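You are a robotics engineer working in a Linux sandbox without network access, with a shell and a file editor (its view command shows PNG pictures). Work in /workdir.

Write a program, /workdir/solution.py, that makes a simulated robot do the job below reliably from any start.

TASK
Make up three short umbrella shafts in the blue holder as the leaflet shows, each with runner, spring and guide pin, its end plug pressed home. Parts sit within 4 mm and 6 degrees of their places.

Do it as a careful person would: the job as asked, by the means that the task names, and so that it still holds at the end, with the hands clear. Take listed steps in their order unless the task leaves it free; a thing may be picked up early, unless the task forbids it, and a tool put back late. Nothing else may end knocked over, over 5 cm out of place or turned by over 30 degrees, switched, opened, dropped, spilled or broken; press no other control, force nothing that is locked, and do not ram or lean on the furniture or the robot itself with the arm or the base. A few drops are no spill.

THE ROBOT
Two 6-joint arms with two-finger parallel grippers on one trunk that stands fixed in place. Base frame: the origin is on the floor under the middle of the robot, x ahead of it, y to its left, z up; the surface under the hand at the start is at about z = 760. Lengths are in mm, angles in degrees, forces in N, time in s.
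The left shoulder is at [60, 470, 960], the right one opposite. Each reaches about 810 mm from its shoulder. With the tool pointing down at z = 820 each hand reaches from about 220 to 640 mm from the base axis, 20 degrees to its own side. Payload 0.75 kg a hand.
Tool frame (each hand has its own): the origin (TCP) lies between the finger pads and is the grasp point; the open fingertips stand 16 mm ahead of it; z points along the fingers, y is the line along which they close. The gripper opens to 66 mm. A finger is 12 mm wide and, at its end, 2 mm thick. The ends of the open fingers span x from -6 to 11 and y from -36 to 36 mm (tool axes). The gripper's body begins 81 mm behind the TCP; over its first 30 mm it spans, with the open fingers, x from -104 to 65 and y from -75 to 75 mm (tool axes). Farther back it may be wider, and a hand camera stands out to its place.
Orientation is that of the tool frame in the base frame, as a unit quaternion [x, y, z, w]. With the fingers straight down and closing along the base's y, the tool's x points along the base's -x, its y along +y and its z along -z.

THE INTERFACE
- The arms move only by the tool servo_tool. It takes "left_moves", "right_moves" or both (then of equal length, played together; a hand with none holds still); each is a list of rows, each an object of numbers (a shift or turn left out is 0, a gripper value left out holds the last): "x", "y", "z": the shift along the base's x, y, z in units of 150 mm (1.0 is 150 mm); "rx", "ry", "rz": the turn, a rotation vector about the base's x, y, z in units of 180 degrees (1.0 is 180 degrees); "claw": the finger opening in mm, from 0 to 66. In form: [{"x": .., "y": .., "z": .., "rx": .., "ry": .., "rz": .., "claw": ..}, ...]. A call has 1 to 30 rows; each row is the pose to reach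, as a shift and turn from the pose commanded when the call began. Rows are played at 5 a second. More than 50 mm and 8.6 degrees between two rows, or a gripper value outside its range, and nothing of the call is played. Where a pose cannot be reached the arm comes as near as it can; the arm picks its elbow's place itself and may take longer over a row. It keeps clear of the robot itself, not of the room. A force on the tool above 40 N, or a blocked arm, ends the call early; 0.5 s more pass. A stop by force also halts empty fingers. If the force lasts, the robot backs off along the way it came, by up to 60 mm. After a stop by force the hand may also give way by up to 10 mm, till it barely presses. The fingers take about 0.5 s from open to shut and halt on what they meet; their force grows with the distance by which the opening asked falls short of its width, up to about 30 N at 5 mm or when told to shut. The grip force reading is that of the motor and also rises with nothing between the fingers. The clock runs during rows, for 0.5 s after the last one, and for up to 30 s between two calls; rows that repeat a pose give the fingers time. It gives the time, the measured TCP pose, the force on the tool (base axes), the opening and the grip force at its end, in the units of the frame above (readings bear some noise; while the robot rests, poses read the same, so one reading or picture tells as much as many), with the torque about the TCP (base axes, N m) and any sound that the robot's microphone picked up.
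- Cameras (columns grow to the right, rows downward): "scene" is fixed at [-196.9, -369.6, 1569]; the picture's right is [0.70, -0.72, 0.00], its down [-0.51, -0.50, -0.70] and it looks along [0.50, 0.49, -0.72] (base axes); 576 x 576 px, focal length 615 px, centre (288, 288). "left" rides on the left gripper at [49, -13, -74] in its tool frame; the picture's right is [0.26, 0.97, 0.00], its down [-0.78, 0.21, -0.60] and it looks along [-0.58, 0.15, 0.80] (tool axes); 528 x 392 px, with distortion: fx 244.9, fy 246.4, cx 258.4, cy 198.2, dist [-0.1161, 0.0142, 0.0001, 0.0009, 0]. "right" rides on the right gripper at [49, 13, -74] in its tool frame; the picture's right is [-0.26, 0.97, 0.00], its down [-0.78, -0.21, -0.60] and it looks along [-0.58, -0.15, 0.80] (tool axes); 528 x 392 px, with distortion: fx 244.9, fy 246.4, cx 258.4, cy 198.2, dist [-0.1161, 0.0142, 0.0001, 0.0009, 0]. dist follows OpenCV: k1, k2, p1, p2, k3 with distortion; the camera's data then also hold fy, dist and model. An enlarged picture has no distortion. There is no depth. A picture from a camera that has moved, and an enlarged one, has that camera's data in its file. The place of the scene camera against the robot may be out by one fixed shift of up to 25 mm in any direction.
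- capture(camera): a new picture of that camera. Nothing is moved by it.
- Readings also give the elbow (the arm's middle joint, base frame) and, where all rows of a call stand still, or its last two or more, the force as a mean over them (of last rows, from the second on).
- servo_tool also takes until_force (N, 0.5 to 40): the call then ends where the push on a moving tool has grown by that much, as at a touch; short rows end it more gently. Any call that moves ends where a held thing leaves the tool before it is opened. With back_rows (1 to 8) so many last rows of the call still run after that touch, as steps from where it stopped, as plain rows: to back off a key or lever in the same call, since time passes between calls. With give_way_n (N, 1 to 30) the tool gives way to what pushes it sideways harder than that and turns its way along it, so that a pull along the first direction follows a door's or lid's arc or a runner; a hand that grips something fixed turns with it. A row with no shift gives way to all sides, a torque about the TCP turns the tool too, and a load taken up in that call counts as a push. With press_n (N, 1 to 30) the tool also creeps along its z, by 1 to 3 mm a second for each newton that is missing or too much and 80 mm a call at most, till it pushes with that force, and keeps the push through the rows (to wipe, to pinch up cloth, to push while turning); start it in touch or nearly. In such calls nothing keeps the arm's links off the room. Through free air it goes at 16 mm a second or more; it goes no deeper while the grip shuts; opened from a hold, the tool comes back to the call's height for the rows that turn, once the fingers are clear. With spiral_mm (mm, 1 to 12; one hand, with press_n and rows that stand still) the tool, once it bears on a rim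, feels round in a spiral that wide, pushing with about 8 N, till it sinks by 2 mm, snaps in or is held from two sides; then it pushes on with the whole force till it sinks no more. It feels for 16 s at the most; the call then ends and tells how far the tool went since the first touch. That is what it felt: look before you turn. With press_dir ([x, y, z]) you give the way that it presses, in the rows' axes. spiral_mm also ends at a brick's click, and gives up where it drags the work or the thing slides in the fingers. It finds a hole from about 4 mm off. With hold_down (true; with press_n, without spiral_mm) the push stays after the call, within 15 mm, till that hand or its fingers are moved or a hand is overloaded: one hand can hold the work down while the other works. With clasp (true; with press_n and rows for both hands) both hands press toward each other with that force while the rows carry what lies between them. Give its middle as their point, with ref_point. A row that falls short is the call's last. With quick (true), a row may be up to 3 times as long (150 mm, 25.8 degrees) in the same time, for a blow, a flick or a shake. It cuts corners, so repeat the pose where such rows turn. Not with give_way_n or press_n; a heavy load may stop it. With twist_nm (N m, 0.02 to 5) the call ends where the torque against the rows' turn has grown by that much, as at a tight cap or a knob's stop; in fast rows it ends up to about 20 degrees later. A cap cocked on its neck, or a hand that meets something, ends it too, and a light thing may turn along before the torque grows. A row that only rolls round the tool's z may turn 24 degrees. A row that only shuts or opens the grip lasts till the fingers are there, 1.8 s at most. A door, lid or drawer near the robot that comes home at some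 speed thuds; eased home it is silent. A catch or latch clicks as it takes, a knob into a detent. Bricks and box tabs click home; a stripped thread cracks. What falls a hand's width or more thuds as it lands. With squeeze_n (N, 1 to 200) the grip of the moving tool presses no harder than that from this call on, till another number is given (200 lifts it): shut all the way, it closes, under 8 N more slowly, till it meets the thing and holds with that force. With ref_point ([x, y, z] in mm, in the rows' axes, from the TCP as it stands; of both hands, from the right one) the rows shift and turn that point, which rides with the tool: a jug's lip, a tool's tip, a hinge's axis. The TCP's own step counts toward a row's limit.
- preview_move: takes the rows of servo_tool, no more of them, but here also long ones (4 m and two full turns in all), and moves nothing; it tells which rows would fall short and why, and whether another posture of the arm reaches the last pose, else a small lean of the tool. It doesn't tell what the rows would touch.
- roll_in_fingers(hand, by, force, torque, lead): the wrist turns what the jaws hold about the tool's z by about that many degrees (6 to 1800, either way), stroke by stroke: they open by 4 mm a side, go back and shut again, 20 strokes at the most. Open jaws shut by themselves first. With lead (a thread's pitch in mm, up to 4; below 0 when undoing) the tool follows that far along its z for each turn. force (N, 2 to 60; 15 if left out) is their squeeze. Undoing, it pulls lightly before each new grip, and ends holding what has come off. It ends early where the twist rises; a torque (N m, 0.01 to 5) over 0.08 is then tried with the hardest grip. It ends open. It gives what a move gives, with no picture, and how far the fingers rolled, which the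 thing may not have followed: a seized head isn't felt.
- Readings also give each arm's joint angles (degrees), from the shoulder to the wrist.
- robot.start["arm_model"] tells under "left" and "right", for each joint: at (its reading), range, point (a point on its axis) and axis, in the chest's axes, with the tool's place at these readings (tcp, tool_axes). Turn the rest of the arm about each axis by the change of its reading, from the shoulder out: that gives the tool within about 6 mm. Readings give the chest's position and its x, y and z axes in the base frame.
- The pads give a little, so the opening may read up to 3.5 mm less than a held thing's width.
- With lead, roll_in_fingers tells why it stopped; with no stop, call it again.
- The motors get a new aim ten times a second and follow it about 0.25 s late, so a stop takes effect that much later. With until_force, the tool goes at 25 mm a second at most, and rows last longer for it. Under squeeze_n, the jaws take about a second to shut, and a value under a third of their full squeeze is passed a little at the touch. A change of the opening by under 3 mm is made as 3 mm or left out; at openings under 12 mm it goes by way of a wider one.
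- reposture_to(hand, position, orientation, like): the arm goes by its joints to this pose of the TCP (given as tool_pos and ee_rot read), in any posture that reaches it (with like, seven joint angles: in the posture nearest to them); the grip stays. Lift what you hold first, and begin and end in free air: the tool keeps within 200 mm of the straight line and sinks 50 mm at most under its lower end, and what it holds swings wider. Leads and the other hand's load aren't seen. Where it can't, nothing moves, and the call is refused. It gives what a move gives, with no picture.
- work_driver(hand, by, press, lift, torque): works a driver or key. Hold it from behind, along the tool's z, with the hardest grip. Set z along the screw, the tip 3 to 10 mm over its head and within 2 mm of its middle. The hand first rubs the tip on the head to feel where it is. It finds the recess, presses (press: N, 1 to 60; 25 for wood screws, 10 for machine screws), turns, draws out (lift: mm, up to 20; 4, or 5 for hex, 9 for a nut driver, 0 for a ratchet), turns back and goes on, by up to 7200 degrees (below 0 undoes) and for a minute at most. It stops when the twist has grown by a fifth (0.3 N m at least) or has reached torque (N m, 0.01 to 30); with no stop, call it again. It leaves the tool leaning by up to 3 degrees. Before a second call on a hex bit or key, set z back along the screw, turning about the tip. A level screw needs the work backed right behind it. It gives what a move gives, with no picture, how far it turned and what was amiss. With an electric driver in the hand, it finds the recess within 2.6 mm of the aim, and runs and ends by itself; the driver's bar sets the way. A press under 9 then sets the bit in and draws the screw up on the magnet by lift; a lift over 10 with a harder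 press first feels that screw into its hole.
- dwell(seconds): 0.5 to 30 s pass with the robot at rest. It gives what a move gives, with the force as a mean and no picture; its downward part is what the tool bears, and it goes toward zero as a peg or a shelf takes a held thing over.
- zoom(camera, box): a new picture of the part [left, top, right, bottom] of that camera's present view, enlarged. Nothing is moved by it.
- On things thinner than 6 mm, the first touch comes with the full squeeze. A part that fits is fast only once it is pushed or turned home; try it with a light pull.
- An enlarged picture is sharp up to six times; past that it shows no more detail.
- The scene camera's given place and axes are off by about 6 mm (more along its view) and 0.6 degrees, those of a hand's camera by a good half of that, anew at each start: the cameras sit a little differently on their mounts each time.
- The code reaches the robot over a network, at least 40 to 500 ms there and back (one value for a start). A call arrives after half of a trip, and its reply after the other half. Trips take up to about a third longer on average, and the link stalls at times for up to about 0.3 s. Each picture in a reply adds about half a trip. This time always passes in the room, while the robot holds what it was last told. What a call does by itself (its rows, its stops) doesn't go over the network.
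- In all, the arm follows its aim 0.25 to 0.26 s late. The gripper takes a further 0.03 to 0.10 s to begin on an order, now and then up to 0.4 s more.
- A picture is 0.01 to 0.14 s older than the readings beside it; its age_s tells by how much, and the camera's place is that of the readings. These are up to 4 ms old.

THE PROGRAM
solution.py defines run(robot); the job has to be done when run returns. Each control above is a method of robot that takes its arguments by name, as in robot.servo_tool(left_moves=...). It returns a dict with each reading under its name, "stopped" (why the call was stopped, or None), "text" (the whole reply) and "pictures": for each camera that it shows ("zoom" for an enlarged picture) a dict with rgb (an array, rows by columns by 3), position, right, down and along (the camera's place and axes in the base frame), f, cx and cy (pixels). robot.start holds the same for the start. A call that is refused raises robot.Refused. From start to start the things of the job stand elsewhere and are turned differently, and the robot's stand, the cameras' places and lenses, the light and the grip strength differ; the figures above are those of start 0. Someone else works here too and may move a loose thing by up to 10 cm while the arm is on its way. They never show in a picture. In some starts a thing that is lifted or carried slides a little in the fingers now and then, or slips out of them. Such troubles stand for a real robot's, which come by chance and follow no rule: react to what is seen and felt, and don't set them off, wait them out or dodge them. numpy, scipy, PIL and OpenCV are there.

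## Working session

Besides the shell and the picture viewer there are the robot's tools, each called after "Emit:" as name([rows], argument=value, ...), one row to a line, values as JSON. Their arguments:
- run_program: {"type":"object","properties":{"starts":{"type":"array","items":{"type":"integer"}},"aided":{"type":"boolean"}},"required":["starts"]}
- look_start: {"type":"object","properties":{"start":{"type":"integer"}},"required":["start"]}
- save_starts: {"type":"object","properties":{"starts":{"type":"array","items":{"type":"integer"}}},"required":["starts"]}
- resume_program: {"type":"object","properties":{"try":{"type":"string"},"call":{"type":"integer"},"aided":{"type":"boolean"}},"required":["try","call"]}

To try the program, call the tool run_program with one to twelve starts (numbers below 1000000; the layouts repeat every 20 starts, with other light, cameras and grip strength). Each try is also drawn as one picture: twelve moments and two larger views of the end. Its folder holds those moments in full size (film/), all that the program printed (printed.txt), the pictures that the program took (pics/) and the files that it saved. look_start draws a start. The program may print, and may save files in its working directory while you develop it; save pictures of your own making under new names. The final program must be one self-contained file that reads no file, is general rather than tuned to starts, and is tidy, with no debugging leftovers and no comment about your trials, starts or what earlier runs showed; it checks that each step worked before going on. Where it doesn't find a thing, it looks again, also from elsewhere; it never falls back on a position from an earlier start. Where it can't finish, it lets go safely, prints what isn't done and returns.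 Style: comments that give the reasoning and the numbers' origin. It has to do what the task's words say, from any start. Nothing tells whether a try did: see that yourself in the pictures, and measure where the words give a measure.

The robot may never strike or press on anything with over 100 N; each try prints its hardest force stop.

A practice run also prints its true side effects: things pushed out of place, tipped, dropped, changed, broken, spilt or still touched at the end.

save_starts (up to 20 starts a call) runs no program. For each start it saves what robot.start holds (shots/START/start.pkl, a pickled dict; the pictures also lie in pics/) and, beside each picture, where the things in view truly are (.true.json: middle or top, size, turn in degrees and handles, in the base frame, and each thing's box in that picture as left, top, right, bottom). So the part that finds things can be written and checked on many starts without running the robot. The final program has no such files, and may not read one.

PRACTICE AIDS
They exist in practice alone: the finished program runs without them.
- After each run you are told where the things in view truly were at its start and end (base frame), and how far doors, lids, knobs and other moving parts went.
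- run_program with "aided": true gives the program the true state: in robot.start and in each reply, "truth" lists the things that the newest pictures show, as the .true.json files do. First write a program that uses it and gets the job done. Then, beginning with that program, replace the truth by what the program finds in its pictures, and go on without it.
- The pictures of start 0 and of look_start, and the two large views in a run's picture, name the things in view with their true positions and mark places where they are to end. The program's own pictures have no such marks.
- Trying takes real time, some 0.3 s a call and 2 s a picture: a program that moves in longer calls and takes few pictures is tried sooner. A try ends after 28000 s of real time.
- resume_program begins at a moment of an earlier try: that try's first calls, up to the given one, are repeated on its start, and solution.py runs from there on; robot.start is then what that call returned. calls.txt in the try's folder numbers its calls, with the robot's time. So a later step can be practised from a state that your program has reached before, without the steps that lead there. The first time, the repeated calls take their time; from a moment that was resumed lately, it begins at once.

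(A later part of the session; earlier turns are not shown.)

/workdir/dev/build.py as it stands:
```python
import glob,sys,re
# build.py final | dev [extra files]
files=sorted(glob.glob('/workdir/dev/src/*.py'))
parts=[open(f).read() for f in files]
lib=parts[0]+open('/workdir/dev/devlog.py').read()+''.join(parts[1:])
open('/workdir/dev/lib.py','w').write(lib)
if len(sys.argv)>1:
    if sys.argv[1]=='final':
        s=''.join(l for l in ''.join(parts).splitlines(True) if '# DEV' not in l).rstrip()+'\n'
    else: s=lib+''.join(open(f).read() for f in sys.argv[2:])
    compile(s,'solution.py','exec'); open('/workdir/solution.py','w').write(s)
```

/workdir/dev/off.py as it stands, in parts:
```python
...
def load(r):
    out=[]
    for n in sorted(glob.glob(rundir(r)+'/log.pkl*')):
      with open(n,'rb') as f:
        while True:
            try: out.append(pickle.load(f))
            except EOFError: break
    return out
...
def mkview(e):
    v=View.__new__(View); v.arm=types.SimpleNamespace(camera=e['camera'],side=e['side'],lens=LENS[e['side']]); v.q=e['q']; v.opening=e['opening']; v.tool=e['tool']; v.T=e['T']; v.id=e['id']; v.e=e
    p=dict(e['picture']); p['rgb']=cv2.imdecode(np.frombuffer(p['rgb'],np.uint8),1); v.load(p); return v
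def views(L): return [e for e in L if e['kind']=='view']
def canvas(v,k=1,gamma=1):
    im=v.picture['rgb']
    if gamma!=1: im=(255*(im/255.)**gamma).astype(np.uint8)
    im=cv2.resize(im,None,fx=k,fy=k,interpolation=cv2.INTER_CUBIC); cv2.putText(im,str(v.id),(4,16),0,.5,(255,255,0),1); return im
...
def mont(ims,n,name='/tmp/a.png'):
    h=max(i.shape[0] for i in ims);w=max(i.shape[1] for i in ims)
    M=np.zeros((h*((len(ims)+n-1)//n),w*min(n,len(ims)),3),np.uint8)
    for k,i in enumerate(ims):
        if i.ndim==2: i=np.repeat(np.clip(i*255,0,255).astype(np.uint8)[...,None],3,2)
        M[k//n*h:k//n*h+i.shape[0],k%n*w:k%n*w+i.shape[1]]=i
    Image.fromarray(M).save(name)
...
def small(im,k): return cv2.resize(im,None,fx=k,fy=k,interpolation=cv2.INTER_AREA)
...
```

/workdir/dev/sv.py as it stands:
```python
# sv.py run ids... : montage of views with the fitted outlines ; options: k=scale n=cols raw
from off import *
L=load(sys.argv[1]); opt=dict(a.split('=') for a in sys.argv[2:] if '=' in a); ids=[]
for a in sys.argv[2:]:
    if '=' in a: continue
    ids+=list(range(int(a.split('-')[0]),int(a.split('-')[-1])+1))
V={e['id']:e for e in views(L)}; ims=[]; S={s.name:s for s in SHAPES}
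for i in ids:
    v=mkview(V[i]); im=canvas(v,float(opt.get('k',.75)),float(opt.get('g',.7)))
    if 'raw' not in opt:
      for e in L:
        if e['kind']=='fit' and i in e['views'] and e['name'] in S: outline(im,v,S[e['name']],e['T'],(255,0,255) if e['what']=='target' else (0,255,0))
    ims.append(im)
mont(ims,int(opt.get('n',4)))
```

```bash
cd /workdir/dev; cat src/70_job.py; cat off.py; cat t36.py; cat tr.sh
```

```text
# --------------------------------------------------------------------- the job
# Middles of the patches of bench, 170 x 240 mm each, in which parts are looked for.
TILES = [(-105, 230), (-110, 20), (30, 20), (-10, -190), (-105, -220)]
OUTER_TILES = [(-100, -100), (-100, 130), (100, 60), (-100, 340), (-80, -340)]
LEAFLET_TILES = [(0, 190), (-20, 230)]
AWKWARD = 2.6    # a part whose best grasp costs more than this may be better laid out afresh first


def keep_out(*solids):
    return Thing(Shape("keep-out", None, solids, 15), np.eye(4))


class Job:
    def __init__(self, robot):
        self.things = [Thing(HOLDER, np.eye(4))]
        self.arms = left, right = [Worker(robot, side, self.things) for side in ("left", "right")]
        left.other, right.other = right, left
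        self.fitted = [{} for _ in SOCKETS]    # for each socket, its parts by their shape
        self.missed = np.zeros(3)              # where a part was last missed

    def charted(self):
        return [thing for thing in self.things if thing.shape.name != "keep-out"]

    def loose(self, shape):
        fitted = [parts.get(shape) for parts in self.fitted]
        return [thing for thing in self.things if thing.shape is shape and thing not in fitted]

    def start(self):
        """Calibrates both arms and charts the bench. Until then they keep out of where anything may be."""
        left, right = self.arms
        pile = keep_out(box([60, 400], [-600, -10], [0, 48]))    # of umbrellas, behind the holder
        parts_zone = keep_out(box([-180, 40], [-400, 330], [0, 35]), box([-20, 50], [-290, -140], [0, 56]))
        leaflet_zone = keep_out(prism([-45, -45, 110, 170], [115, 600], [0, 4, 272, 0]))
        self.things += [pile, parts_zone, leaflet_zone]
        for arm in self.arms:
            arm.sweep(arm.parked[0])
        calibrate(right)
        right.park()
        left.shoulder = left.shoulder + right.chain.errors[:3]
        left.chain = Chain(left.shoulder)
        calibrate(left)
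        LOGFRAME(left, right)  # DEV
        # The robot's platform, with a margin, reaches 110 mm ahead of the shoulders and up to as far below them.
        platform = keep_out(box([40, 110], [-600, 600], [-200, -108]))
        a, b = left.chain.base[:3, 3], right.chain.base[:3, 3]
        platform.T = pose(rot(swing([0, 1, 0], a - b)), (a + b) / 2)
        self.things.append(platform)

        views = [view for tile in TILES for view in self.photograph(tile)]
        if self.find_leaflet(views) or any(self.find_leaflet(self.photograph(tile)) for tile in LEAFLET_TILES):
            self.things.remove(leaflet_zone)
        self.take_stock(views)
        self.things.remove(parts_zone)

    def find_leaflet(self, views):
        score, T = Chart(views).best_match(LEAFLET, NEUTRAL)
        if score > LEAST_MATCH:
            fit = fit_shape(LEAFLET, T, [4, 8, 0.1, 1e-3, 1e-3, 0.03], views, reaches=(10, 6, 3, 1.5))
            self.things.append(Thing(LEAFLET, fit.T))
        SAY('leaflet', score * 10)  # DEV
        return score > LEAST_MATCH

    def chart(self, views):
        """A chart of what the known things do not account for."""
        chart = Chart(views)
        chart.drop_wide_patches()
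        for thing in self.charted():
            chart.erase(thing, 4 if thing.shape in GRIPS else 1)
        return chart

    def take_stock(self, views):
        """Finds the parts, the plainest kinds first, and their racks."""
        chart = self.chart(views)
        for shape in LOOKS:
            found = find_parts(chart, views, shape, len(SOCKETS), self.charted())
            if found and shape in RACKS:
                found.append(rack_under(found))
            for thing in found:
                chart.erase(thing, 5 if thing.shape is shape else 3)
            self.things += found
        score, T = chart.best_match(PLUG_BLOCK, WOODEN)    # the plugs need not be in it
        if score > LEAST_MATCH:
            self.things.append(Thing(PLUG_BLOCK, T))

    def nearest_arm(self, place):
        """The leaflet is in the left arm's way to the back."""
        return self.arms[0 if place[1] > (40 if place[0] > 0 else 0) else 1]

    def photograph(self, tile):
        """Three views of a patch of the bench, from different sides."""
        arm = self.nearest_arm(tile)
        points = vec(*grid(tile[0] + np.linspace(-85, 85, 3), tile[1] + np.linspace(-120, 120, 4), [20]))
        middle, views = points.mean(0), []
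        arm.other.park()
        for _ in range(3):
            q, eye = arm.viewpoints(points, (250, 380), (46, 88), count=8000, share=0.9, subject=self.things)
            sight = unit(eye - middle)
            cost = travel(arm.q, q) / 1000 + norm(eye - middle) / 300 + np.arccos(sight[:, 2]) * (1 if views else 3)
            cost -= 3 * np.min([norm(sight - unit(view.T[:3, 3] - middle)) for view in views], 0, initial=0.55)
            with contextlib.suppress(Trouble):    # whatever is missed for want of this view is searched for later
                arm.go_best(q, cost, 25)
                views.append(View(arm, points))
                LOG(kind='tag', view=views[-1].id, tag='survey')  # DEV
        return views

    def mouth(self, shape, k):
        return SOCKETS[k] + UP * (SOCKET_TOP if shape is SHAFT else PLATE_TOP + SHAFT.length)

    def with_shafts(self):
        """The things on the bench, and the shafts as they will stand."""
        return self.things + [Thing(SHAFT, pose(np.eye(3), s + PLATE_TOP * UP)) for s in SOCKETS]

    def search(self, shape):
        """Looks for a part that has been moved, has fallen or was not found, first near where it was missed."""
        near = np.clip(self.missed[:2], [-110, -300], [60, 300])
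        for tile in [near] + 2 * sorted(TILES + OUTER_TILES, key=lambda tile: norm(tile - near)):
            with contextlib.suppress(NoWay):
                views = self.photograph(tile)
                for part in find_parts(self.chart(views), views, shape, 2, self.charted()):
                    if locate(views[0].arm, part):
                        SAY('found', shape.name, part.middle, part.T[:3, 2])  # DEV
                        self.things.append(part)
                        return True
        return False

    def forget(self, part, place):
        self.things.remove(part)
        self.missed = place

    def handiest(self, parts, k, obstacles):
        """The best grasp of one of these parts with which it can be led straight to socket k."""
        return best_of(direct_grasp(arm, part, self.mouth(part.shape, k), obstacles)
                       for part in parts for arm in self.arms)

    def present(self, part, k, obstacles, arm):
        """Has a close look at a part and, if it lies awkwardly for socket k, lays it out afresh. Gives its grasp."""
        mouth, later = self.mouth(part.shape, k), self.with_shafts()
        for _ in range(4):
            if not locate(arm, part):
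                self.forget(part, part.middle)
                raise Trouble(f"the {part.shape.name} is not where it was last seen")
            grasp = self.handiest([part], k, obstacles)
            SAY('present', part.shape.name, k, part.middle, part.T[:3, 2], grasp.cost, grasp.arm and grasp.arm.side)  # DEV
            if grasp.cost < AWKWARD:
                return grasp
            good = holds(GRIPS[part.shape], 36 * DEG)
            taker = best_of(placing(hand, part, good, mouth, later) for hand in self.arms).arm or arm
            shift = best_of(shifting_grasp(hand, part, taker, later) for hand in self.arms)
            SAY('  shift', shift.cost)  # DEV
            if grasp.cost < shift.cost + 1.5:    # handling it twice has its risks too
                return grasp
            if np.isfinite(shift.cost):
                arm = shift.arm
                pick(shift)
                set_down(arm, taker, later)
        raise Trouble(f"no good hold of the {part.shape.name} was found")

    def prepare(self):
        """Lays out runners and plugs that lie awkwardly, while no shaft stands in the way."""
        for shape in (RUNNER, PLUG):
            done = []

            def step():
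                self.complete(shape)
                later = [thing for thing in self.with_shafts() if shape is RUNNER or thing.shape is not RUNNER]
                for part in self.loose(shape):
                    if part not in done:
                        done.append(part)
                        if self.handiest([part], 1, later).cost > AWKWARD:
                            self.present(part, 1, later, self.nearest_arm(part.middle))

            with contextlib.suppress(Trouble):    # there is another chance when the part's turn comes
                self.persist(step)

    def complete(self, shape):
        """Sees to it that the places of all parts of this kind are known."""
        while len(self.loose(shape)) < sum(shape not in parts for parts in self.fitted):
            if not self.search(shape):
                raise Hopeless(f"one {shape.name} is nowhere to be seen")

    def fetch(self, shape, k):
        """Picks up the handiest part for socket k, and gives the arm that holds it."""
        known = self.loose(shape)
        self.complete(shape)
        # One that has just been found astray gets the first try: it may be in the way, or get hemmed in.
        parts = [part for part in self.loose(shape) if part not in known] or RNG.permutation(known)
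        rough = self.handiest(parts, k, self.things)
        if np.isinf(rough.cost):
            rough = Plan(np.inf, self.nearest_arm(parts[0].middle), parts[0])
        grasp = self.present(rough.part, k, self.things, rough.arm)
        pick(grasp)
        return grasp.arm

    def fit(self, shape, k):
        arm = self.fetch(shape, k)
        part, mouth = arm.held, self.mouth(shape, k)
        at_home = Fitting(arm, SOCKETS[k], self.fitted[k].get(SHAFT)).carry_out()
        self.forget(part, mouth)
        if not at_home:
            if shape not in INNER_PARTS or self.search(shape):
                raise Trouble(f"the {shape.name} fell beside its place")
            print(f"The {shape.name} lost over shaft {k + 1} is nowhere on the bench, so it is taken to be inside.")
        self.fitted[k][shape] = Thing(shape, pose(np.eye(3), mouth - GRIPS[shape].depth * UP))
        if shape not in INNER_PARTS:
            self.things.append(self.fitted[k][shape])

    def empty_hands(self):
        for arm in self.arms:
            if arm.held:
                arm.grip(0)
                if gripping(arm):
                    arm.other.park()
                    set_down(arm, arm, self.things)
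                else:
                    self.forget(arm.held, arm.T[:3, 3])
                    arm.held = None

    def persist(self, step, *arguments):
        """Takes a step, again and again from its beginning if something goes wrong."""
        for attempts_left in reversed(range(8)):
            try:
                self.empty_hands()
                SAVE(self)  # DEV
                return step(*arguments)
            except Trouble as trouble:
                SAY('TROUBLE', trouble)  # DEV
                if isinstance(trouble, Hopeless) or not attempts_left:
                    raise
                print(f"Trying again: {trouble}.")

    def stand_clear(self):
        """Puts down whatever is still held and draws both arms back."""
        with contextlib.suppress(Trouble):
            self.empty_hands()
        for arm in self.arms * 2:    # one may be in the other's way
            if arm.held:
                lower_and_let_go(arm)
            with contextlib.suppress(Trouble):
                arm.park()


def run(robot):
    LOG(kind='start', start={k: v for k, v in robot.start.items() if k != 'pictures'})  # DEV
    job = Job(robot)
    steps = [(shape, k) for shape in GRIPS for k in range(len(SOCKETS))]
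    try:
        job.start()
        job.prepare()
        for step in steps:
            job.persist(job.fit, *step)
    except (Trouble, robot.Refused) as trouble:
        print(f"Stopped: {trouble}.")
    job.stand_clear()
    undone = [f"{shape.name} {k + 1}" for shape, k in steps if shape not in job.fitted[k]]
    print(f"Not done: {', '.join(undone)}." if undone else "All three shafts are made up.")
    SAY('END')  # DEV
import os; os.environ['OMP_NUM_THREADS']=os.environ['OPENBLAS_NUM_THREADS']='1'
import subprocess,sys; subprocess.run([sys.executable,'/workdir/dev/build.py'],check=True)
import lib, pickle, glob, types, time, json
from lib import *
from PIL import Image
lib.LOG=lambda **k:None
np.set_printoptions(precision=2,suppress=True,linewidth=220)
def rundir(r): return glob.glob(f'/workdir/runs/{int(r):03d}_*')[0]
def load(r):
    out=[]
    for n in sorted(glob.glob(rundir(r)+'/log.pkl*')):
      with open(n,'rb') as f:
        while True:
            try: out.append(pickle.load(f))
            except EOFError: break
    return out
LENS={h:p for h,p in pickle.load(open('/workdir/shots/0/start.pkl','rb'))['pictures'].items()}
def mkview(e):
    v=View.__new__(View); v.arm=types.SimpleNamespace(camera=e['camera'],side=e['side'],lens=LENS[e['side']]); v.q=e['q']; v.opening=e['opening']; v.tool=e['tool']; v.T=e['T']; v.id=e['id']; v.e=e
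    p=dict(e['picture']); p['rgb']=cv2.imdecode(np.frombuffer(p['rgb'],np.uint8),1); v.load(p); return v
def views(L): return [e for e in L if e['kind']=='view']
def canvas(v,k=1,gamma=1):
    im=v.picture['rgb']
    if gamma!=1: im=(255*(im/255.)**gamma).astype(np.uint8)
    im=cv2.resize(im,None,fx=k,fy=k,interpolation=cv2.INTER_CUBIC); cv2.putText(im,str(v.id),(4,16),0,.5,(255,255,0),1); return im
def dots(im,v,X,col=(0,255,0),r=0):
    k=im.shape[1]/v.size[0]
    for u in (v.project(np.asarray(X,float))+.5)*k-.5:
        if np.abs(u).max()<5000: cv2.circle(im,tuple(np.round(u).astype(int).tolist()),r,col,-1)
    return im
def outline(im,v,shape,T,col=(0,255,0),r=0):
    X=apply(T,shape.edges(apply(inv(T),[v.T[:3,3]])[0])[0]); return dots(im,v,X[v.shows(X)],col,r)
def mont(ims,n,name='/tmp/a.png'):
    h=max(i.shape[0] for i in ims);w=max(i.shape[1] for i in ims)
    M=np.zeros((h*((len(ims)+n-1)//n),w*min(n,len(ims)),3),np.uint8)
    for k,i in enumerate(ims):
        if i.ndim==2: i=np.repeat(np.clip(i*255,0,255).astype(np.uint8)[...,None],3,2)
        M[k//n*h:k//n*h+i.shape[0],k%n*w:k%n*w+i.shape[1]]=i
    Image.fromarray(M).save(name)
def rundir(r):
    r=str(r).split('_'); return sorted(glob.glob(f'/workdir/runs/{int(r[0]):03d}_start'+(r[1] if len(r)>1 else '*')))[0]
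def tagged(L,*tags):
    V={e['id']:e for e in views(L)}; return [mkview(V[e['view']]) for e in L if e['kind']=='tag' and e['tag'] in tags]
def small(im,k): return cv2.resize(im,None,fx=k,fy=k,interpolation=cv2.INTER_AREA)
def rect(v,T,ax,val,ur,vr,k,step=10,gamma=.6):
    """rectify on plane axis ax=val of frame T; u,v = the remaining axes"""
    o=[i for i in range(3) if i!=ax]
    us=np.arange(ur[0]*k,ur[1]*k,np.sign(ur[1]-ur[0]))/k; vs=np.arange(vr[0]*k,vr[1]*k,np.sign(vr[1]-vr[0]))/k
    X=np.zeros((len(vs),len(us),3)); X[...,ax]=val; X[...,o[0]]=us; X[...,o[1]]=vs[:,None]
    X=X@T[:3,:3].T+T[:3,3]
    im=sample(v.picture['rgb'].astype(np.float32),v.project(X))*v.frames(X)[...,None]; im=(255*(im/255)**gamma).astype(np.uint8).copy()
    for i,u in enumerate(us):
        if abs(u/step-round(u/step))<1e-6: im[::4,i]=(0,255,255) if u else (255,0,0); cv2.putText(im,'%g'%u,(i-8,12),0,.35,(255,255,0),1)
    for i,u in enumerate(vs):
        if abs(u/step-round(u/step))<1e-6: im[i,::4]=(0,255,255) if u else (255,0,0); cv2.putText(im,'%g'%u,(0,i+3),0,.35,(255,255,0),1)
    return im
SURV=['14_20','14_21','14_22','7_3','14_24','14_25','14_26','14_27','14_28','14_30','14_31','7_12']
def truth(L):
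    W=[e for e in L if e['kind']=='frame'][0]['W']; return [(t['name'] if 'name' in t else t,apply(W,[t['centre']])[0]) for t in L[0]['start']['truth']]
def offarms(L,things):
    A=[]
    for side in ('left','right'):
        a=Worker.__new__(Worker); c=[e for e in L if e['kind']=='calib' and e['side']==side][-1]; v=[e for e in views(L) if e['side']==side][-1]
        a.side=side; a.sign=1 if side=='right' else -1; a.chain=Chain(c['shoulder'],c['errors']); a.mount=v['mount']; a.lens=LENS[side]; a.things=things; a.held=a.hold=None; a.opening=66; a.q=np.radians([a.sign*15,-20,105,0,70,0]); A.append(a)
    A[0].other,A[1].other=A[::-1]; return A
SHAPES=[HOLDER,LEAFLET,SHAFT,RUNNER,SPRING,PIN,PLUG,PLUG_BLOCK]+list(RACKS.values())
def offthings(r): return [Thing([s for s in SHAPES if s.name==n and np.allclose(s.corners,c,atol=1.5)][0],T) for n,c,T in pickle.load(open(f'/tmp/things_{r}.pkl','rb'))]
def restore(e):
    job=Job.__new__(Job); P=[]
    for n,sol,T in e['things']:
        c=[s for s in SHAPES if s.name==n and (n not in('rest','block') or np.allclose(np.ptp(s.solids[0].corners,axis=0),np.ptp(sol[0],axis=0),atol=1))]
        P.append(Thing(c[0] if c else Shape(n,None,[Solid(x) for x in sol],15),T))
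    job.things=P[:e['n']]; job.fitted=[{P[i].shape:P[i] for i in f} for f in e['fitted']]; job.arms=[]; job.missed=np.zeros(3)
    for side,d in zip(('left','right'),e['arms']):
        a=Worker.__new__(Worker); a.__dict__.update(d); a.side=side; a.sign=1 if side=='right' else -1; a.chain=Chain(d['shoulder'],d['errors']); a.nominal=Chain(np.array([60.,-470*a.sign,960]))
        a.lens=LENS[side]; a.things=job.things; a.held=None if d['held'] is None else P[d['held']]; a.intended=[]; a.parked=np.radians([[a.sign*w,-20,105,0,70,0] for w in (15,0,30)]); job.arms.append(a)
    job.arms[0].other,job.arms[1].other=job.arms[::-1]; return job
def states(L): return [e for e in L if e['kind']=='state']
from off import *
L=load(sys.argv[1])
for e in L:
    if e['kind']=='fit' and e['name']==sys.argv[2] and e['what'] in('locate','last'): print(e['what'],e['views'],e['shares'],e['T'][:3,3],e['T'][:3,2])
#!/bin/bash
# tr.sh RUN : only the unusual fittings of each start
for d in /workdir/runs/$1_*; do echo "== ${d##*_}"; awk '/present/{printf "\n%s %s %s:", $1,$4,$5} /UNSURE/{printf " U(%s %s %s)",$3,$4,$5} /TROUBLE/{$2="";printf "\n!! %s",$0} /found/{printf " found"} /poked/{printf " p%s", $5} /led/&&!/settled/{printf " l%s", $5} /rest v/{printf " R%s@%s",$6,$8} /push/{f=$4} /snap/{printf " s%s", f} /shift/{printf " shift %s",$4}' $d/say.txt | grep -E 'U\(|!!| p-?[0-9].* p-?[0-9]|R.*R|shift ([3-9]|inf|[0-9][0-9])|s[45][05]'; done
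```

```bash
cd /workdir/dev; cat src/50_chart.py; cat src/33_parts.py; cat devlog.py; head -40 /workdir/runs/030_start95/say.txt; grep -n -E 'TROUBLE|found' /workdir/runs/030_start95/say.txt /workdir/runs/030_start96/say.txt
```

```text
# ----------------------------------------------------------- finding things
NEUTRAL, SOOTY, BRIGHT, WIRY, WOODEN = range(5)
# Each part's look in a chart, and the tilts (degrees from upright) in which it can come to rest.
LOOKS = {SHAFT: (SOOTY, [90]), RUNNER: (SOOTY, [0, 0, 84, 180]), PLUG: (BRIGHT, [0, 90, 90, 180]),
         PIN: (BRIGHT, [0, 90]), SPRING: (WIRY, [90])}
LEAST_MATCH = 0.3    # of 1; shadows and the grain of the wood match a shape about this well


def chart_colours(view):
    """How much each pixel has each look, with brightness and hue judged against the bench's."""
    light, neutral = view.rgb.mean(-1), view.classes[..., BLACK]
    warm = 1 - np.maximum(neutral, view.classes[..., BLUE])
    bench = warm >= warm.mean()
    light = light / np.median(light[bench])
    r, g, b = np.moveaxis(cv2.GaussianBlur(view.rgb, (0, 0), 1.5), -1, 0)
    yellow = (g - b) / np.maximum(r - b + 3, 1)

    def soft(image):    # over about a third of a spring's pitch
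        return cv2.GaussianBlur(image, (0, 0), 1.3 * view.f / view.T[2, 3])

    return np.dstack([neutral, neutral * ramp(light, 1.1, 0.85), neutral * ramp(light, 0.75, 1.0),
                      ramp(soft(np.abs(soft(view.tone) - view.tone).mean(-1)), 2, 6) * ramp(soft(neutral), 0, 0.3),
                      warm * ramp(yellow - np.percentile(yellow[bench], 35), 0.06, 0.16)]).astype(np.float32)


class Chart:
    """Space above the bench in 2 mm cells, and how well all views agree that a cell is filled
    with something of each look. Glare moves from view to view and so drops out."""
    CELL, LOW, SIZE = 2.0, np.array([-230.0, -440, 1]), (200, 440, 33)

    def __init__(self, views):
        total = np.zeros(self.SIZE[::-1] + (6,), np.float32)
        for view in views:
            eye = view.T[:3, 3]
            u, v = (np.arange(2, n, 4.0) for n in view.size)
            rays = unit(vec(u - view.centre[0], v[:, None] - view.centre[1], view.f)) @ view.T[:3, :3].T
            ground = eye + rays * eye[2] / np.maximum(-rays[..., 2:], 0.1)
            clear = view.shows(ground) & (rays[..., 2] < -0.45)
            clear = cv2.resize(cv2.erode(clear.astype(np.float32), None), tuple(view.size))[..., None]
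            doubts = np.dstack([(1 - chart_colours(view)) ** 2 * clear, clear])
            K = np.array([[view.f, 0, view.centre[0]], [0, view.f, view.centre[1]], [0, 0, 1]]) @ view.T[:3, :3].T
            for level in range(self.SIZE[2]):
                H = K @ np.c_[np.eye(3)[:, :2] * self.CELL, self.LOW + level * self.CELL * UP - eye]
                total[level] += cv2.warpPerspective(doubts, H, self.SIZE[:2],
                                                    flags=cv2.INTER_LINEAR | cv2.WARP_INVERSE_MAP)
        doubt, count = total.T[:5], total.T[5]
        self.filled = np.where(count > 1.5, 1 - np.sqrt(doubt / np.maximum(count, 1)), -1)    # -1 is unseen

    def drop_wide_patches(self):
        """Whatever is neutral over 44 mm (the floor, the pile of umbrellas) is no part."""
        disc = cv2.getStructuringElement(cv2.MORPH_ELLIPSE, (23, 23))
        neutral = np.ascontiguousarray(np.abs(self.filled[NEUTRAL]) > 0.4, np.uint8)
        self.filled[:, cv2.morphologyEx(neutral, cv2.MORPH_OPEN, disc) > 0] = -1

    def erase(self, thing, margin):
        """Empties the cells that a known thing accounts for."""
        corners = (apply(thing.T, thing.shape.corners) - self.LOW) / self.CELL
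        low, high = np.clip([corners.min(0) - margin, corners.max(0) + margin + 1], 0, self.SIZE).astype(int)
        cells = np.stack(grid(*map(np.arange, low, high)))
        self.filled[:, *cells[:, thing.away(self.LOW + cells.T * self.CELL) < margin]] = 0

    def best_match(self, shape, look, tilts=None):
        """The score (up to 1) and pose at which a shape's inside is fullest and the shell around it
        emptiest: the best of many random poses, bred on. With no tilts it stands on the bench."""
        filled, (inside, shell) = self.filled[look], template(shape)
        cells = np.argwhere((filled > 0.6) & (cv2.blur(np.abs(filled), (21, 21)) < (0.65 if tilts else 0.9)))
        if not len(cells):
            return 0.0, np.eye(4)

        def read(T, X):
            at = np.rint((apply(T, X) - self.LOW) / self.CELL).astype(int)
            return filled[*np.clip(at, 0, np.array(self.SIZE) - 1).T].T * (at[..., 2] >= 0)

        def score(T):
            around = read(T, shell)
            afloat = ramp(apply(T, shape.corners)[..., 2].min(1), 22, 34)    # no rack is higher than 24
            return np.maximum(read(T, inside), 0).mean(1) - np.where(around < 0, 0.7, around).mean(1) - afloat

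        n, middle = 5000, inside.mean(0)
        back, reach = pose(np.eye(3), -middle), norm(inside - middle).max()
        yaw = RNG.uniform(-1, 1, n) * (0.25 if shape is LEAFLET else np.pi)    # the leaflet faces the robot
        R = turn(2, yaw) @ turn(1, RNG.choice(tilts or [0], n) * DEG)
        T = pose(R, self.LOW + RNG.choice(cells, n) * self.CELL) @ pose(np.eye(3), middle - RNG.choice(inside, n))
        free = np.array([1, 1, 1, 1 / reach, 1 / reach, 1 / reach])
        if not tilts:
            T[:, 2, 3], free[2:5] = middle[2], 0
        for width in np.geomspace(8, 0.6, 16):
            T = T[np.argsort(-score(T @ back))[:30]]
            changes = RNG.standard_normal((300, 6)) * (RNG.random((300, 6)) < 0.5) * free * width
            T = np.concatenate([T, np.repeat(T, 10, 0) @ nudged(np.eye(4), changes)])
        scores = score(T @ back)
        return scores.max(), T[scores.argmax()] @ back


@functools.cache
def template(shape):
    """Points inside a shape, and points in a shell around it."""
    if shape is LEAFLET:    # along the two sides of its foot that meet at the near corner
        s, depth = np.linspace(0, 1, 60), RNG.uniform(1, 7, 60)
        return [np.vstack([vec(d, 200 * s, 1), vec(120 * s, d, 1)]) for d in (depth, -depth)]
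    X = RNG.uniform(shape.corners[0] - 7, shape.corners[-1] + 7, (60000, 3))
    X = X[(RNG.random(len(X)) < 0.3) | (X[:, 2] < 8) | (X[:, 2] > shape.length - 8)]    # the ends tell most
    away = shape.away(X)
    return X[away < -0.5][:120], X[(away > 2) & (away < 7)][:160]


def levelled(T):
    """A part's pose, turned about its own axis till its y is level: a shaft lies flat side up."""
    axis = T[:3, 2]
    return pose(facing(np.arctan2(axis[1], axis[0]), -np.arcsin(axis[2].clip(-1, 1))), T[:3, 3])


def end_for_end(shape):
    return pose(turn(1, np.pi), shape.length * UP)


def fit_part(shape, starts, views, others, slides=(0,)):
    """The best fit of a part from these poses; it may also be the other way round, or slid along its axis."""
    def fitted(T):
        return fit_shape(shape, T, [3, 3, 3] + [min(0.3, 8 / shape.length)] * 3, views, others)

    first = max(map(fitted, starts), key=lambda fit: fit.support)
    ways = [first.T] + ([] if shape is SPRING else [first.T @ end_for_end(shape)])
    if shape is PLUG:    # its head alone looks much the same either way up
        ways.append(shifted(ways[1], 7 * first.T[:3, 2]))
    # Clutter beyond a long part's end lends it a little support, so a slide has to earn more than that.
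    fits = [(first, 0)] + [(fitted(shifted(way, way[:3, 2] * s)), abs(s)) for way in ways for s in slides]
    return max(fits, key=lambda each: each[0].support - 0.7 * each[1])[0]


def stands_apart(part, others):
    """Edges of the holder or of a known part can pass for one more part, but that would then be inside them."""
    return all(thing.away(part.middle) > part.shape.radius / 2 for thing in others if thing.shape in (HOLDER, *LOOKS))


def find_parts(chart, views, shape, count, others):
    """The parts of one kind that a chart and the edges in its views bear out best, at most `count`."""
    found, kept = [], chart.filled.copy()
    for _ in range(count + 2):
        score, T = chart.best_match(shape, *LOOKS[shape])
        if score < LEAST_MATCH:
            break
        chart.erase(Thing(shape, T), 4)
        fit = fit_part(shape, [levelled(T)], [view for view in views if view.shows(T[None, :3, 3])[0]], others)
        part, share = Thing(shape, levelled(fit.T)), fit.share
        chart.erase(part, 5)
        part.merit = (float(score), share)  # DEV
        new = stands_apart(part, others) and all(norm(part.middle - other.middle) > 12 for _, other in found)
        if new and share > (0.15 if shape is SPRING else 0.22):
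            found.append((2 * score + share, part))
    chart.filled = kept
    LOG(kind='found', name=shape.name, found=[(p.merit, p.T) for _, p in found])  # DEV
    return [part for _, part in sorted(found, key=lambda f: -f[0])[:count]]


def rack_under(parts):
    """The rack in which like parts sit side by side; the surest part comes first."""
    middles = np.array([part.middle for part in parts if norm(part.middle - parts[0].middle) < 100])
    row = np.linalg.svd(middles - middles.mean(0))[2][0] if parts[0].shape is PIN else parts[0].T[:3, 1]
    return Thing(RACKS[parts[0].shape], pose(turn(2, np.arctan2(row[1], row[0])), middles.mean(0) * [1, 1, 0]))


class TubeEnd(Shape):
    """The top of a standing, eight-sided shaft. It may be seen against black things, and
    mirrors the bench, so it is known by its bore, its rim and all its creases instead."""

    def edges(self, eye):
        strokes = []
        for a, b in zip(circle(1, 8), np.roll(circle(1, 8), 1, 0)):
            strokes += [stroke(r * a + self.length * UP, r * b + self.length * UP, unit(a + b), colour, spacing)
                        for r, colour, spacing in ((5.41, HOLE, 0.35), (7.0, ANY, 0.7))]
            if unit(eye[:2]) @ a[:2] > -0.3:
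                strokes.append(stroke(7 * a + (self.length - 32) * UP, 7 * a + self.length * UP, a, ANY, 1.2))
        return [np.concatenate(a) for a in zip(*strokes)]


# The parts, measured in enlarged pictures; z runs from the end that goes down.
SHAFT = Shape("shaft", BLACK, [lathe((5.9, 0), (7.0, 1.5), (7.0, 150), sides=8),
                               lathe((8.5, 34), (10.45, 37), (10.45, 48))])
SHAFT_TOP = TubeEnd("shaft", ANY, SHAFT.solids)
RUNNER = Shape("runner", BLACK, [lathe((11, 0), (11, 6), (10.1, 9)), lathe((10.1, 9), (10.1, 20.3)),
                                 lathe((10.1, 20.3), (13.9, 23.7), (13.9, 32))])
SPRING = Shape("spring", BLACK, [lathe((4.3, 0), (4.3, 128))])
COIL_PITCH = 3.45
PIN = Shape("guide pin", PALE, [lathe((1, 0), (2.52, 6), (2.52, 45)), lathe((4.53, 45), (4.53, 52))])
PLUG = Shape("end plug", PALE, [lathe((4.1, 0), (4.78, 1.9), (4.78, 8.7)), lathe((9.05, 8.7), (9.05, 20), (7.25, 22))])

# The leaflet's stand, from its near foot corner: a board leaning back by 30 degrees.
LEAFLET = Shape("leaflet", PALE, [prism([0, 0, 155, 175], [0, 440], [0, 4, 272, 0])], 14)


def rest(rail):
    """A wooden rest for three parts lying along y, with rails at y = +-rail."""
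    return Shape("rest", None, [box([-52, 52], [-rail - 12, rail + 12], [0, 4])]
                 + [box([-52, 52], [y - 4, y + 4], [4, 22]) for y in (-rail, rail)])


RACKS = {SHAFT: rest(62), SPRING: rest(45), PIN: Shape("block", None, [box([-65, 65], [-17, 17], [0, 24])])}
PLUG_BLOCK = Shape("block", None, [box([-65, 65], [-17, 17], [0, 16])])


# DEV logging
import pickle as _pk, time as _tm
_LOGF = [None]; _NV = [0]
def LOG(**k):
    if _LOGF[0] is None: _LOGF[0] = open('log.pkl', 'wb')
    if _LOGF[0].tell() > 30e6: _LOGF[0] = open(_LOGF[0].name + '+', 'wb')
    _pk.dump(k, _LOGF[0]); _LOGF[0].flush()
def LOGVIEW(v):
    v.id = _NV[0]; _NV[0] += 1; _NC[0] += 1
    p = dict(v.picture); p['rgb'] = cv2.imencode('.png', p['rgb'])[1].tobytes()
    LOG(kind='view', id=v.id, side=v.arm.side, q=v.q, opening=v.opening, tool=v.tool, T=v.T, picture=p, camera=v.arm.camera,
        other=(v.arm.other.T, v.arm.other.opening, v.arm.other.q), errors=v.arm.chain.errors, mount=v.arm.mount)


def LOGMOVE(a, start, path, steps, reply, touching):
    _NC[0] += 1
    for l in reply['text'].splitlines():
        if any(k in l for k in ('sound', 'hear', 'thud', 'click', 'left the')): print('SOUND', _NC[0], l)
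    LOG(kind='move', side=a.side, start=start, path=path, rows=steps, q=a.q, reply=reply, aim=a.aim, lag=a.lag.copy(), touching=touching, T=a.T, want=a.chain.tool(path[-1]), claw=a.claw, hold=a.hold, call=_NC[0])
_NC = [0]


_T0 = _tm.time()
def SAY(*a):
    f = lambda x: np.array2string(np.asarray(x, float), precision=1, suppress_small=True, floatmode='fixed', separator=',').replace(' ', '') if isinstance(x, (np.ndarray, float, np.floating)) else str(x)
    with open('say.txt', 'a') as o: o.write('%d %ds ' % (_NC[0], _tm.time() - _T0) + ' '.join(map(f, a)) + '\n')
def LOGFRAME(L, R):
    a, b = L.chain.base[:3, 3], R.chain.base[:3, 3]
    Rz = turn(2, np.arctan2(-(a - b)[0], (a - b)[1])); LOG(kind='frame', W=pose(Rz, ((a + b) / 2) * [1, 1, 0] - Rz @ [60, 0, 760]))
def SAVE(job):
    parts = list(job.things) + [p for f in job.fitted for p in f.values() if p not in job.things]
    LOG(kind='state', call=_NC[0], nv=_NV[0], n=len(job.things), things=[(t.shape.name, [s.corners for s in t.shape.solids], t.T) for t in parts],
        fitted=[[parts.index(p) for p in f.values()] for f in job.fitted],
        arms=[dict({k: v for k, v in a.__dict__.items() if k in ('mount', 'shoulder', 'lag', 'lag_cover', 'aim', 'claw', 'hold', 'q', 'opening')}, errors=a.chain.errors,
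                   lens={k: v for k, v in a.lens.items() if k != 'rgb'}, held=parts.index(a.held) if a.held else None) for a in job.arms])


def SHARES(fit): return '/'.join('%d' % (100 * h.mean()) if len(h) else '-' for h in fit.hits)
def LOGFIT(what, part, views, fit, others):
    near = [o for o in others if not isinstance(o, Thing) or (o.shape.name != 'keep-out' and o.away(part.middle) < 150)]
    LOG(kind='fit', what=what, name=part.shape.name, views=[v.id for v in views], cams=[v.T for v in views], before=part.T, T=fit.T, share=fit.share, shares=SHARES(fit), shifts=fit.shifts, info=fit.info,
        others=[[(s.corners, o.T) for s in o.shape.solids] if isinstance(o, Thing) else [(s.corners, T) for s, T in o.bodies(o.q)] for o in near], sides=[getattr(o, 'side', None) for o in near])


3 6s plate right 4.5 [50.0,-36.0,-36.0]
5 9s plate right 4.7 [36.0,-60.0,-36.0]
7 12s plate right 4.8 [36.0,-60.0,-36.0]
9 14s plate right 5.2 [34.0,-68.0,-36.0]
34 65s plate left 5.0 [74.0,-100.0,-36.0]
36 69s plate left 6.5 [-14.0,14.0,-36.0]
38 72s plate left 6.9 [-4.0,12.0,-36.0]
93 179s leaflet 6.2
97 275s present end plug 1 [-139.8,0.2,18.8] [-0.0,-0.0,1.0] 1.7 right
103 311s present shaft 0 [-76.9,260.9,19.6] [-0.1,-1.0,0.0] 1.3 left
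115 346s    v45 100/55 58/86 moved [-1.0,1.3,0.4] [0.1,0.1] mouth [-0.0,-0.0] off [-1.9,-0.0] 19.4
118 351s    v47 85/52 62/84 moved [0.2,-0.5,-0.7] [0.1,0.3] mouth [0.0,0.0] off [-0.1,0.9] 4.3
123 357s    settled [-0.1,0.4] 4.5 aim [0.0,0.0]
124 358s    poked [0.7,-0.2] -3.0
126 360s    v49 77/52 67/77 moved [0.2,0.2,0.1] [0.1,0.1] mouth [0.0,0.0] off [0.9,0.0] -2.9
140 377s    settled [-0.9,-0.4] 1.7 aim [-0.4,0.1]
141 379s    poked [0.2,0.2] -7.1
143 381s    v51 73/48 61/78 moved [0.0,-0.3,0.3] [-0.3,-0.2] mouth [0.0,0.0] off [0.2,-0.1] -6.9
144 382s    slid [0.3,0.7] -17.2 [-1.4,4.9,-0.9]
145 384s    led [0.6,-0.1] -27.6 [3.4,-7.7,-1.7]
149 389s    rest v53 70/79 0.75 104.7 -27.6
156 410s present shaft 1 [-113.9,264.2,20.8] [-0.1,-1.0,-0.0] 0.3 left
167 438s    v58 75/53 81/86 moved [-1.2,1.2,-0.8] [0.2,0.2] mouth [-0.0,-0.0] off [-1.1,0.4] 16.9
170 443s    v60 86/50 78/78 moved [-0.2,-0.2,0.1] [0.1,0.0] mouth [-0.0,-0.0] off [-0.6,-0.0] 6.5
177 451s    settled [-0.4,0.2] 2.2 aim [0.0,0.0]
178 453s    poked [0.2,-0.5] -3.1
180 454s    v62 84/46 86/87 moved [-0.5,0.7,-0.2] [0.6,0.7] mouth [-0.0,-0.0] off [-0.2,0.1] -3.2
191 468s    settled [-0.4,0.0] 1.9 aim [-0.2,0.1]
192 469s    poked [0.2,-0.1] -2.3
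194 471s    v64 88/47 80/91 moved [-0.1,-0.1,0.1] [-0.2,0.0] mouth [-0.0,-0.0] off [0.2,-0.2] -2.2
199 477s    settled [0.3,-0.1] 3.5 aim [0.4,-0.0]
200 478s    poked [1.4,-1.2] -0.9
202 480s    v66 87/44 82/89 moved [-0.4,0.1,-0.1] [0.3,0.2] mouth [-0.0,-0.0] off [1.0,-1.1] -1.0
209 488s    settled [-0.2,-0.3] 3.9 aim [0.1,-0.1]
210 489s    poked [0.7,-0.2] -2.7
212 491s    v68 88/46 81/85 moved [-0.6,0.3,0.2] [0.1,0.7] mouth [-0.0,-0.0] off [0.2,0.1] -2.5
220 501s    settled [-0.4,0.1] 2.1 aim [-0.1,0.1]
221 502s    poked [-0.2,0.6] -5.4
223 503s    v70 80/44 73/88 moved [-0.1,-0.2,-0.2] [-0.2,0.0] mouth [-0.0,-0.0] off [-0.3,0.4] -5.6
224 505s    slid [-0.0,0.3] -15.2 [-2.4,3.2,-0.3]
/workdir/runs/030_start95/say.txt:99:472 950s found spring [-80.7,-229.9,19.3] [0.1,1.0,-0.0]
/workdir/runs/030_start95/say.txt:100:547 1089s found spring [-117.6,-225.9,19.0] [0.1,1.0,-0.0]
/workdir/runs/030_start95/say.txt:101:630 1246s found spring [-155.5,-221.1,18.9] [0.1,1.0,-0.0]
/workdir/runs/030_start95/say.txt:155:819 1604s TROUBLE the guide pin is not where it was last seen
/workdir/runs/030_start95/say.txt:156:831 1628s found guide pin [8.4,-266.0,31.1] [0.0,0.0,1.0]
/workdir/runs/030_start95/say.txt:176:905 1779s TROUBLE the end plug cannot be fitted as it is held
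/workdir/runs/030_start96/say.txt:125:480 1190s TROUBLE the guide pin is no longer where it was
/workdir/runs/030_start96/say.txt:127:487 1207s TROUBLE the guide pin is no longer where it was
/workdir/runs/030_start96/say.txt:128:491 1217s TROUBLE the guide pin is not where it was last seen
/workdir/runs/030_start96/say.txt:129:502 1243s found guide pin [13.2,-216.6,31.2] [-0.0,0.0,1.0]
/workdir/runs/030_start96/say.txt:130:507 1256s TROUBLE the guide pin is not where it was last seen
/workdir/runs/030_start96/say.txt:131:519 1284s found guide pin [13.7,-216.7,31.2] [-0.0,0.0,1.0]
/workdir/runs/030_start96/say.txt:133:527 1304s TROUBLE the guide pin is no longer where it was
/workdir/runs/030_start96/say.txt:135:534 1321s TROUBLE the guide pin is no longer where it was
/workdir/runs/030_start96/say.txt:137:542 1343s TROUBLE the guide pin is no longer where it was
/workdir/runs/030_start96/say.txt:139:549 1363s TROUBLE the guide pin is no longer where it was
```

```bash
cd /workdir/dev; cat src/45_calib.py; cat > t37.py <<'E'
from off import *
ims=[]
for r in sys.argv[1:]:
    L=load(r); V=views(L)
    for side in ('left','right'):
        e=[e for e in V if e['side']==side][0]; v=mkview(e); im=small(canvas(v),.5); cv2.putText(im,r+side,(40,16),0,.5,(255,255,0),1); ims.append(im)
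mont(ims,4)
E
python3 t37.py 30_95 30_96 30_83 30_90 30_91 30_92
```

```text
# ------------------------------------------------------------- calibration
# The bench frame is the holder's. The joint readings are off by degrees, but
# steadily so: a few looks at the holder from different postures measure that.

def find_plate(view):
    """The best match to a blue 52 x 210 rectangle near the bench top: its score and pose."""
    patch = vec(np.arange(-90, 91, 2.0)[:, None], np.arange(-130, 131, 2.0), 0)
    matches = []
    for height in np.arange(-36, 37, 12):
        X = vec(np.arange(-220, 221, 2.0)[:, None], np.arange(-330, 331, 2.0), height)
        top = X + PLATE_TOP * UP
        blue = sample(view.classes[..., BLUE].copy(), view.project(top)) * view.frames(top)
        for yaw in np.arange(-20, 21, 2) * DEG:
            outside = (np.abs(patch @ turn(2, yaw))[..., :2] - [26, 105]).max(-1)
            plate, border = outside < 0, (outside > 3) & (outside < 16)
            score = cv2.filter2D(blue, -1, plate / plate.sum() - border / border.sum(),
                                 borderType=cv2.BORDER_CONSTANT)
            matches.append((score.max(), pose(turn(2, yaw), X.reshape(-1, 3)[score.argmax()])))
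    return max(matches, key=lambda match: match[0])


def sight_holder(arm, view, T):
    """Fits the holder, roughly at T, and adds the result to the arm's calibration."""
    # Its distance is the least certain, so the fit starts from three.
    sight = unit(T[:3, 3] - view.T[:3, 3])
    fit = max((fit_shape(HOLDER, shifted(T, sight * d), [7, 7, 10, 4 * DEG, 4 * DEG, 2 * DEG], [view],
                         reaches=(8, 6, 3, 2, 1, 0.6)) for d in (-10, 0, 10)), key=lambda fit: fit.share)
    LOG(kind='holder', view=view.id, T=fit.T, info=fit.info, share=fit.share)  # DEV
    if fit.share < 0.62:
        return False
    cover = np.linalg.inv(fit.info) + np.diag([0.06] * 3 + [0.04 * DEG] * 3) ** 2    # plus the readings' noise
    arm.sightings.append((view.q, inv(view.T) @ fit.T, np.linalg.cholesky(np.linalg.inv(cover)).T))
    misfit = arm.calibrate()
    LOG(kind='calib', side=arm.side, misfit=misfit, errors=arm.chain.errors, shoulder=arm.shoulder)  # DEV
    if misfit.max() > 9:
        del arm.sightings[misfit.argmax()]
        arm.calibrate()
    return True


def find_holder(arm):
    """Looks about until the whole holder is in one picture."""
    places = itertools.cycle(vec([0, 60, 0, 0, -60], [30, 30, -130, 160, 0], 0))
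    for attempt in range(15):
        view = View(arm)
        score, T = find_plate(view)
        SAY('plate', arm.side, score * 10, T[:3, 3])  # DEV
        # A plate that runs on behind a finger could be taken for one a socket further along.
        if score > 0.5 and view.shows(apply(T, HOLDER.marks)).all() and sight_holder(arm, view, T):
            return
        # A glimpse is followed up twice at most. It tells the distance badly, so its place may be out of reach.
        place = T[:3, 3] * [1, 1, 0] if score > 0.2 and attempt % 3 < 2 else next(places)
        for share in (1, 0.7, 0.4, 0):
            marks = HOLDER.marks * [1.6, 1.25, 1] + share * place
            q, _ = arm.viewpoints(marks, (280, 380), (48, 88), count=8000, subject=arm.things)
            with contextlib.suppress(Trouble):
                arm.go_best(q, travel(arm.q, q), room=FAR - 1)
                break
    raise Trouble("the blue holder was not found")


def calibrate(arm):
    find_holder(arm)
    tried = [arm.q]
    for attempt in range(20):
        if len(arm.sightings) >= 9:
            return
        # Until four sightings are in, the hand may be centimetres off, so it stays high.
        sure = len(arm.sightings) >= 4
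        distance, elevation = ((130, 280), (33, 88)) if sure else ((240, 320), (52 - attempt, 88))
        q, eye = arm.viewpoints(HOLDER.marks * (1 if sure else 1.15), distance, elevation, count=8000,
                                subject=arm.things)
        # Choose the posture whose sighting would tell most about the errors.
        scale = np.hstack([np.tile(norm(eye)[:, None] / 1000, 3), np.full((len(q), 3), 0.1 * DEG)])
        seen = inv(arm.chain.tool(q) @ arm.camera)
        varied = [Chain(arm.shoulder, arm.chain.errors + e) for e in np.diag(Chain.SPREAD) * 1e-3]
        J = np.stack([gap(c.tool(q) @ nudged(arm.mount, c.seat) @ seen, np.eye(4)) / scale / 1e-3 for c in varied], 2)
        gain = np.linalg.slogdet(np.eye(6) + J @ np.linalg.inv(arm.knowledge) @ np.swapaxes(J, 1, 2))[1]
        fresh = ramp(norm(q[:, None] - np.array(tried)).min(1), 0, 50 * DEG)
        with contextlib.suppress(Trouble):    # another posture will do as well
            arm.go_best(q, travel(arm.q, q) / 400 - gain * fresh, room=25 if sure else FAR - 1)
            tried.append(arm.q)
            view = View(arm, HOLDER.marks * (1.1 if sure else 1.5))
            sight_holder(arm, view, np.eye(4) if sure else find_plate(view)[1])
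    if len(arm.sightings) < 7:
        raise Trouble(f"the {arm.side} arm's sightings of the holder do not agree")
```

View /tmp/a.png

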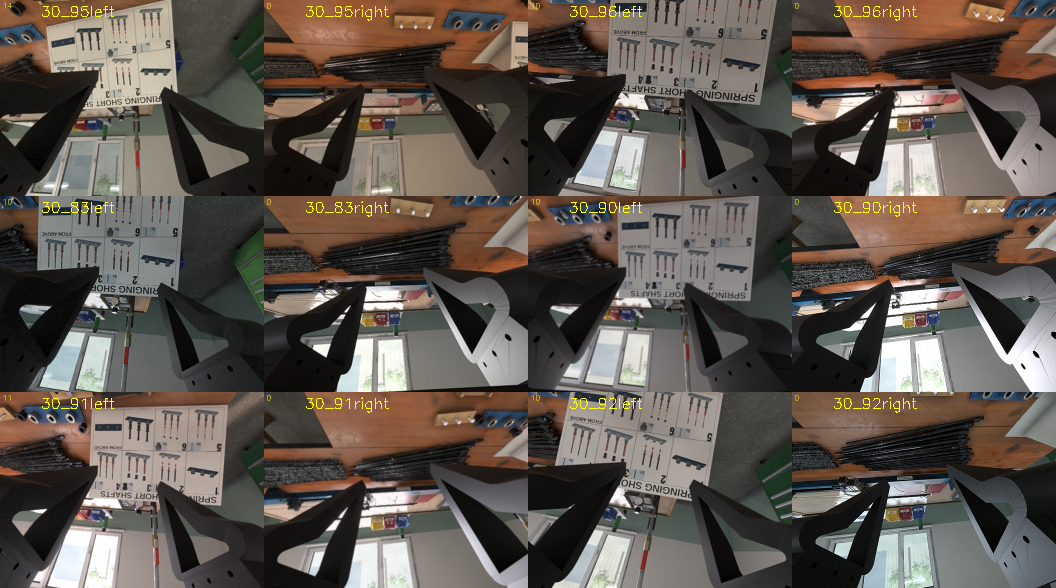

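```bash
cd /workdir/dev; grep -n -B2 -A32 'class Holder' src/32_shapes.py; grep -n 'SOCKET\|PLATE_TOP' src/32_shapes.py | head; ls /workdir/runs | grep -E '^0(2[3-9]|30)' | tr '\n' ' '; python3 sv.py 30_96 3-6 k=1
```

```text
54-
55-
56:class Holder(Shape):
57-    """The blue holder: a bevelled 52 x 210 x 8 plate, four screws and three steel sockets."""
58-    marks = np.vstack([vec(*grid([-27, 27], np.linspace(-106, 106, 5), [4])), SOCKETS + SOCKET_TOP * UP])
59-
60-    def edges(self, eye):
61-        low = [ring(vec(x, y, 8.35), 3.94, DARK) for x in (-18, 18) for y in (-97, 97)]
62-        for s in (-1, 1):    # the plate's outline is its foot on the near sides, its top on the far ones
63-            x, z = (25.75, 0.8) if s * eye[0] > 26 else (25.95, 7.2)
64-            low.append(stroke(vec(s * x, -102, z), vec(s * x, 102, z), vec(s, 0, 0), BLUE, 4))
65-            y, z = (104.95, 0.8) if s * eye[1] > 105 else (105.1, 7.2)
66-            low.append(stroke(vec(-23, s * y, z), vec(23, s * y, z), vec(0, s, 0), BLUE, 3))
67-        low = [np.concatenate(a) for a in zip(*low)]
68-        seen = ~np.any([through_cylinder(low[0] - s, eye - s, 15, 0, SOCKET_TOP) for s in SOCKETS], 0)
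69-        rims = [ring(s + 35.62 * UP, 13.91, PALE) for s in SOCKETS]
70-        bores = [ring(s + 34.22 * UP, 7.17, DARK) for s in SOCKETS]
71-        return [np.concatenate(a) for a in zip([a[seen] for a in low], *rims, *bores)]
72-
73-
74-HOLDER = Holder("holder", BLUE, [box([-26, 26], [-105, 105], [0, PLATE_TOP])]
75-                + [Solid(lathe((14, PLATE_TOP), (14, SOCKET_TOP)).corners + s) for s in SOCKETS])
76-
77-
52:SOCKETS = vec(0, [-70, 0, 70], 0)
53:PLATE_TOP, SOCKET_TOP = 8.0, 36.0
58:    marks = np.vstack([vec(*grid([-27, 27], np.linspace(-106, 106, 5), [4])), SOCKETS + SOCKET_TOP * UP])
68:        seen = ~np.any([through_cylinder(low[0] - s, eye - s, 15, 0, SOCKET_TOP) for s in SOCKETS], 0)
69:        rims = [ring(s + 35.62 * UP, 13.91, PALE) for s in SOCKETS]
70:        bores = [ring(s + 34.22 * UP, 7.17, DARK) for s in SOCKETS]
74:HOLDER = Holder("holder", BLUE, [box([-26, 26], [-105, 105], [0, PLATE_TOP])]
75:                + [Solid(lathe((14, PLATE_TOP), (14, SOCKET_TOP)).corners + s) for s in SOCKETS])
023_start37 023_start45 023_start48 023_start50 024_start50 025_start50 026_start50 027_start60 027_start61 027_start62 027_start63 027_start66 027_start67 027_start70 027_start77 028_start64 028_start65 028_start68 028_start69 028_start71 028_start72 028_start73 028_start74 028_start75 028_start76 028_start78 028_start79 029_start202 029_start203 029_start212 029_start213 029_start74 029_start75 030_start81 030_start83 030_start85 030_start89 030_start90 030_start91 030_start92 030_start94 030_start95 030_start96 030_start97 030_start99 
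```

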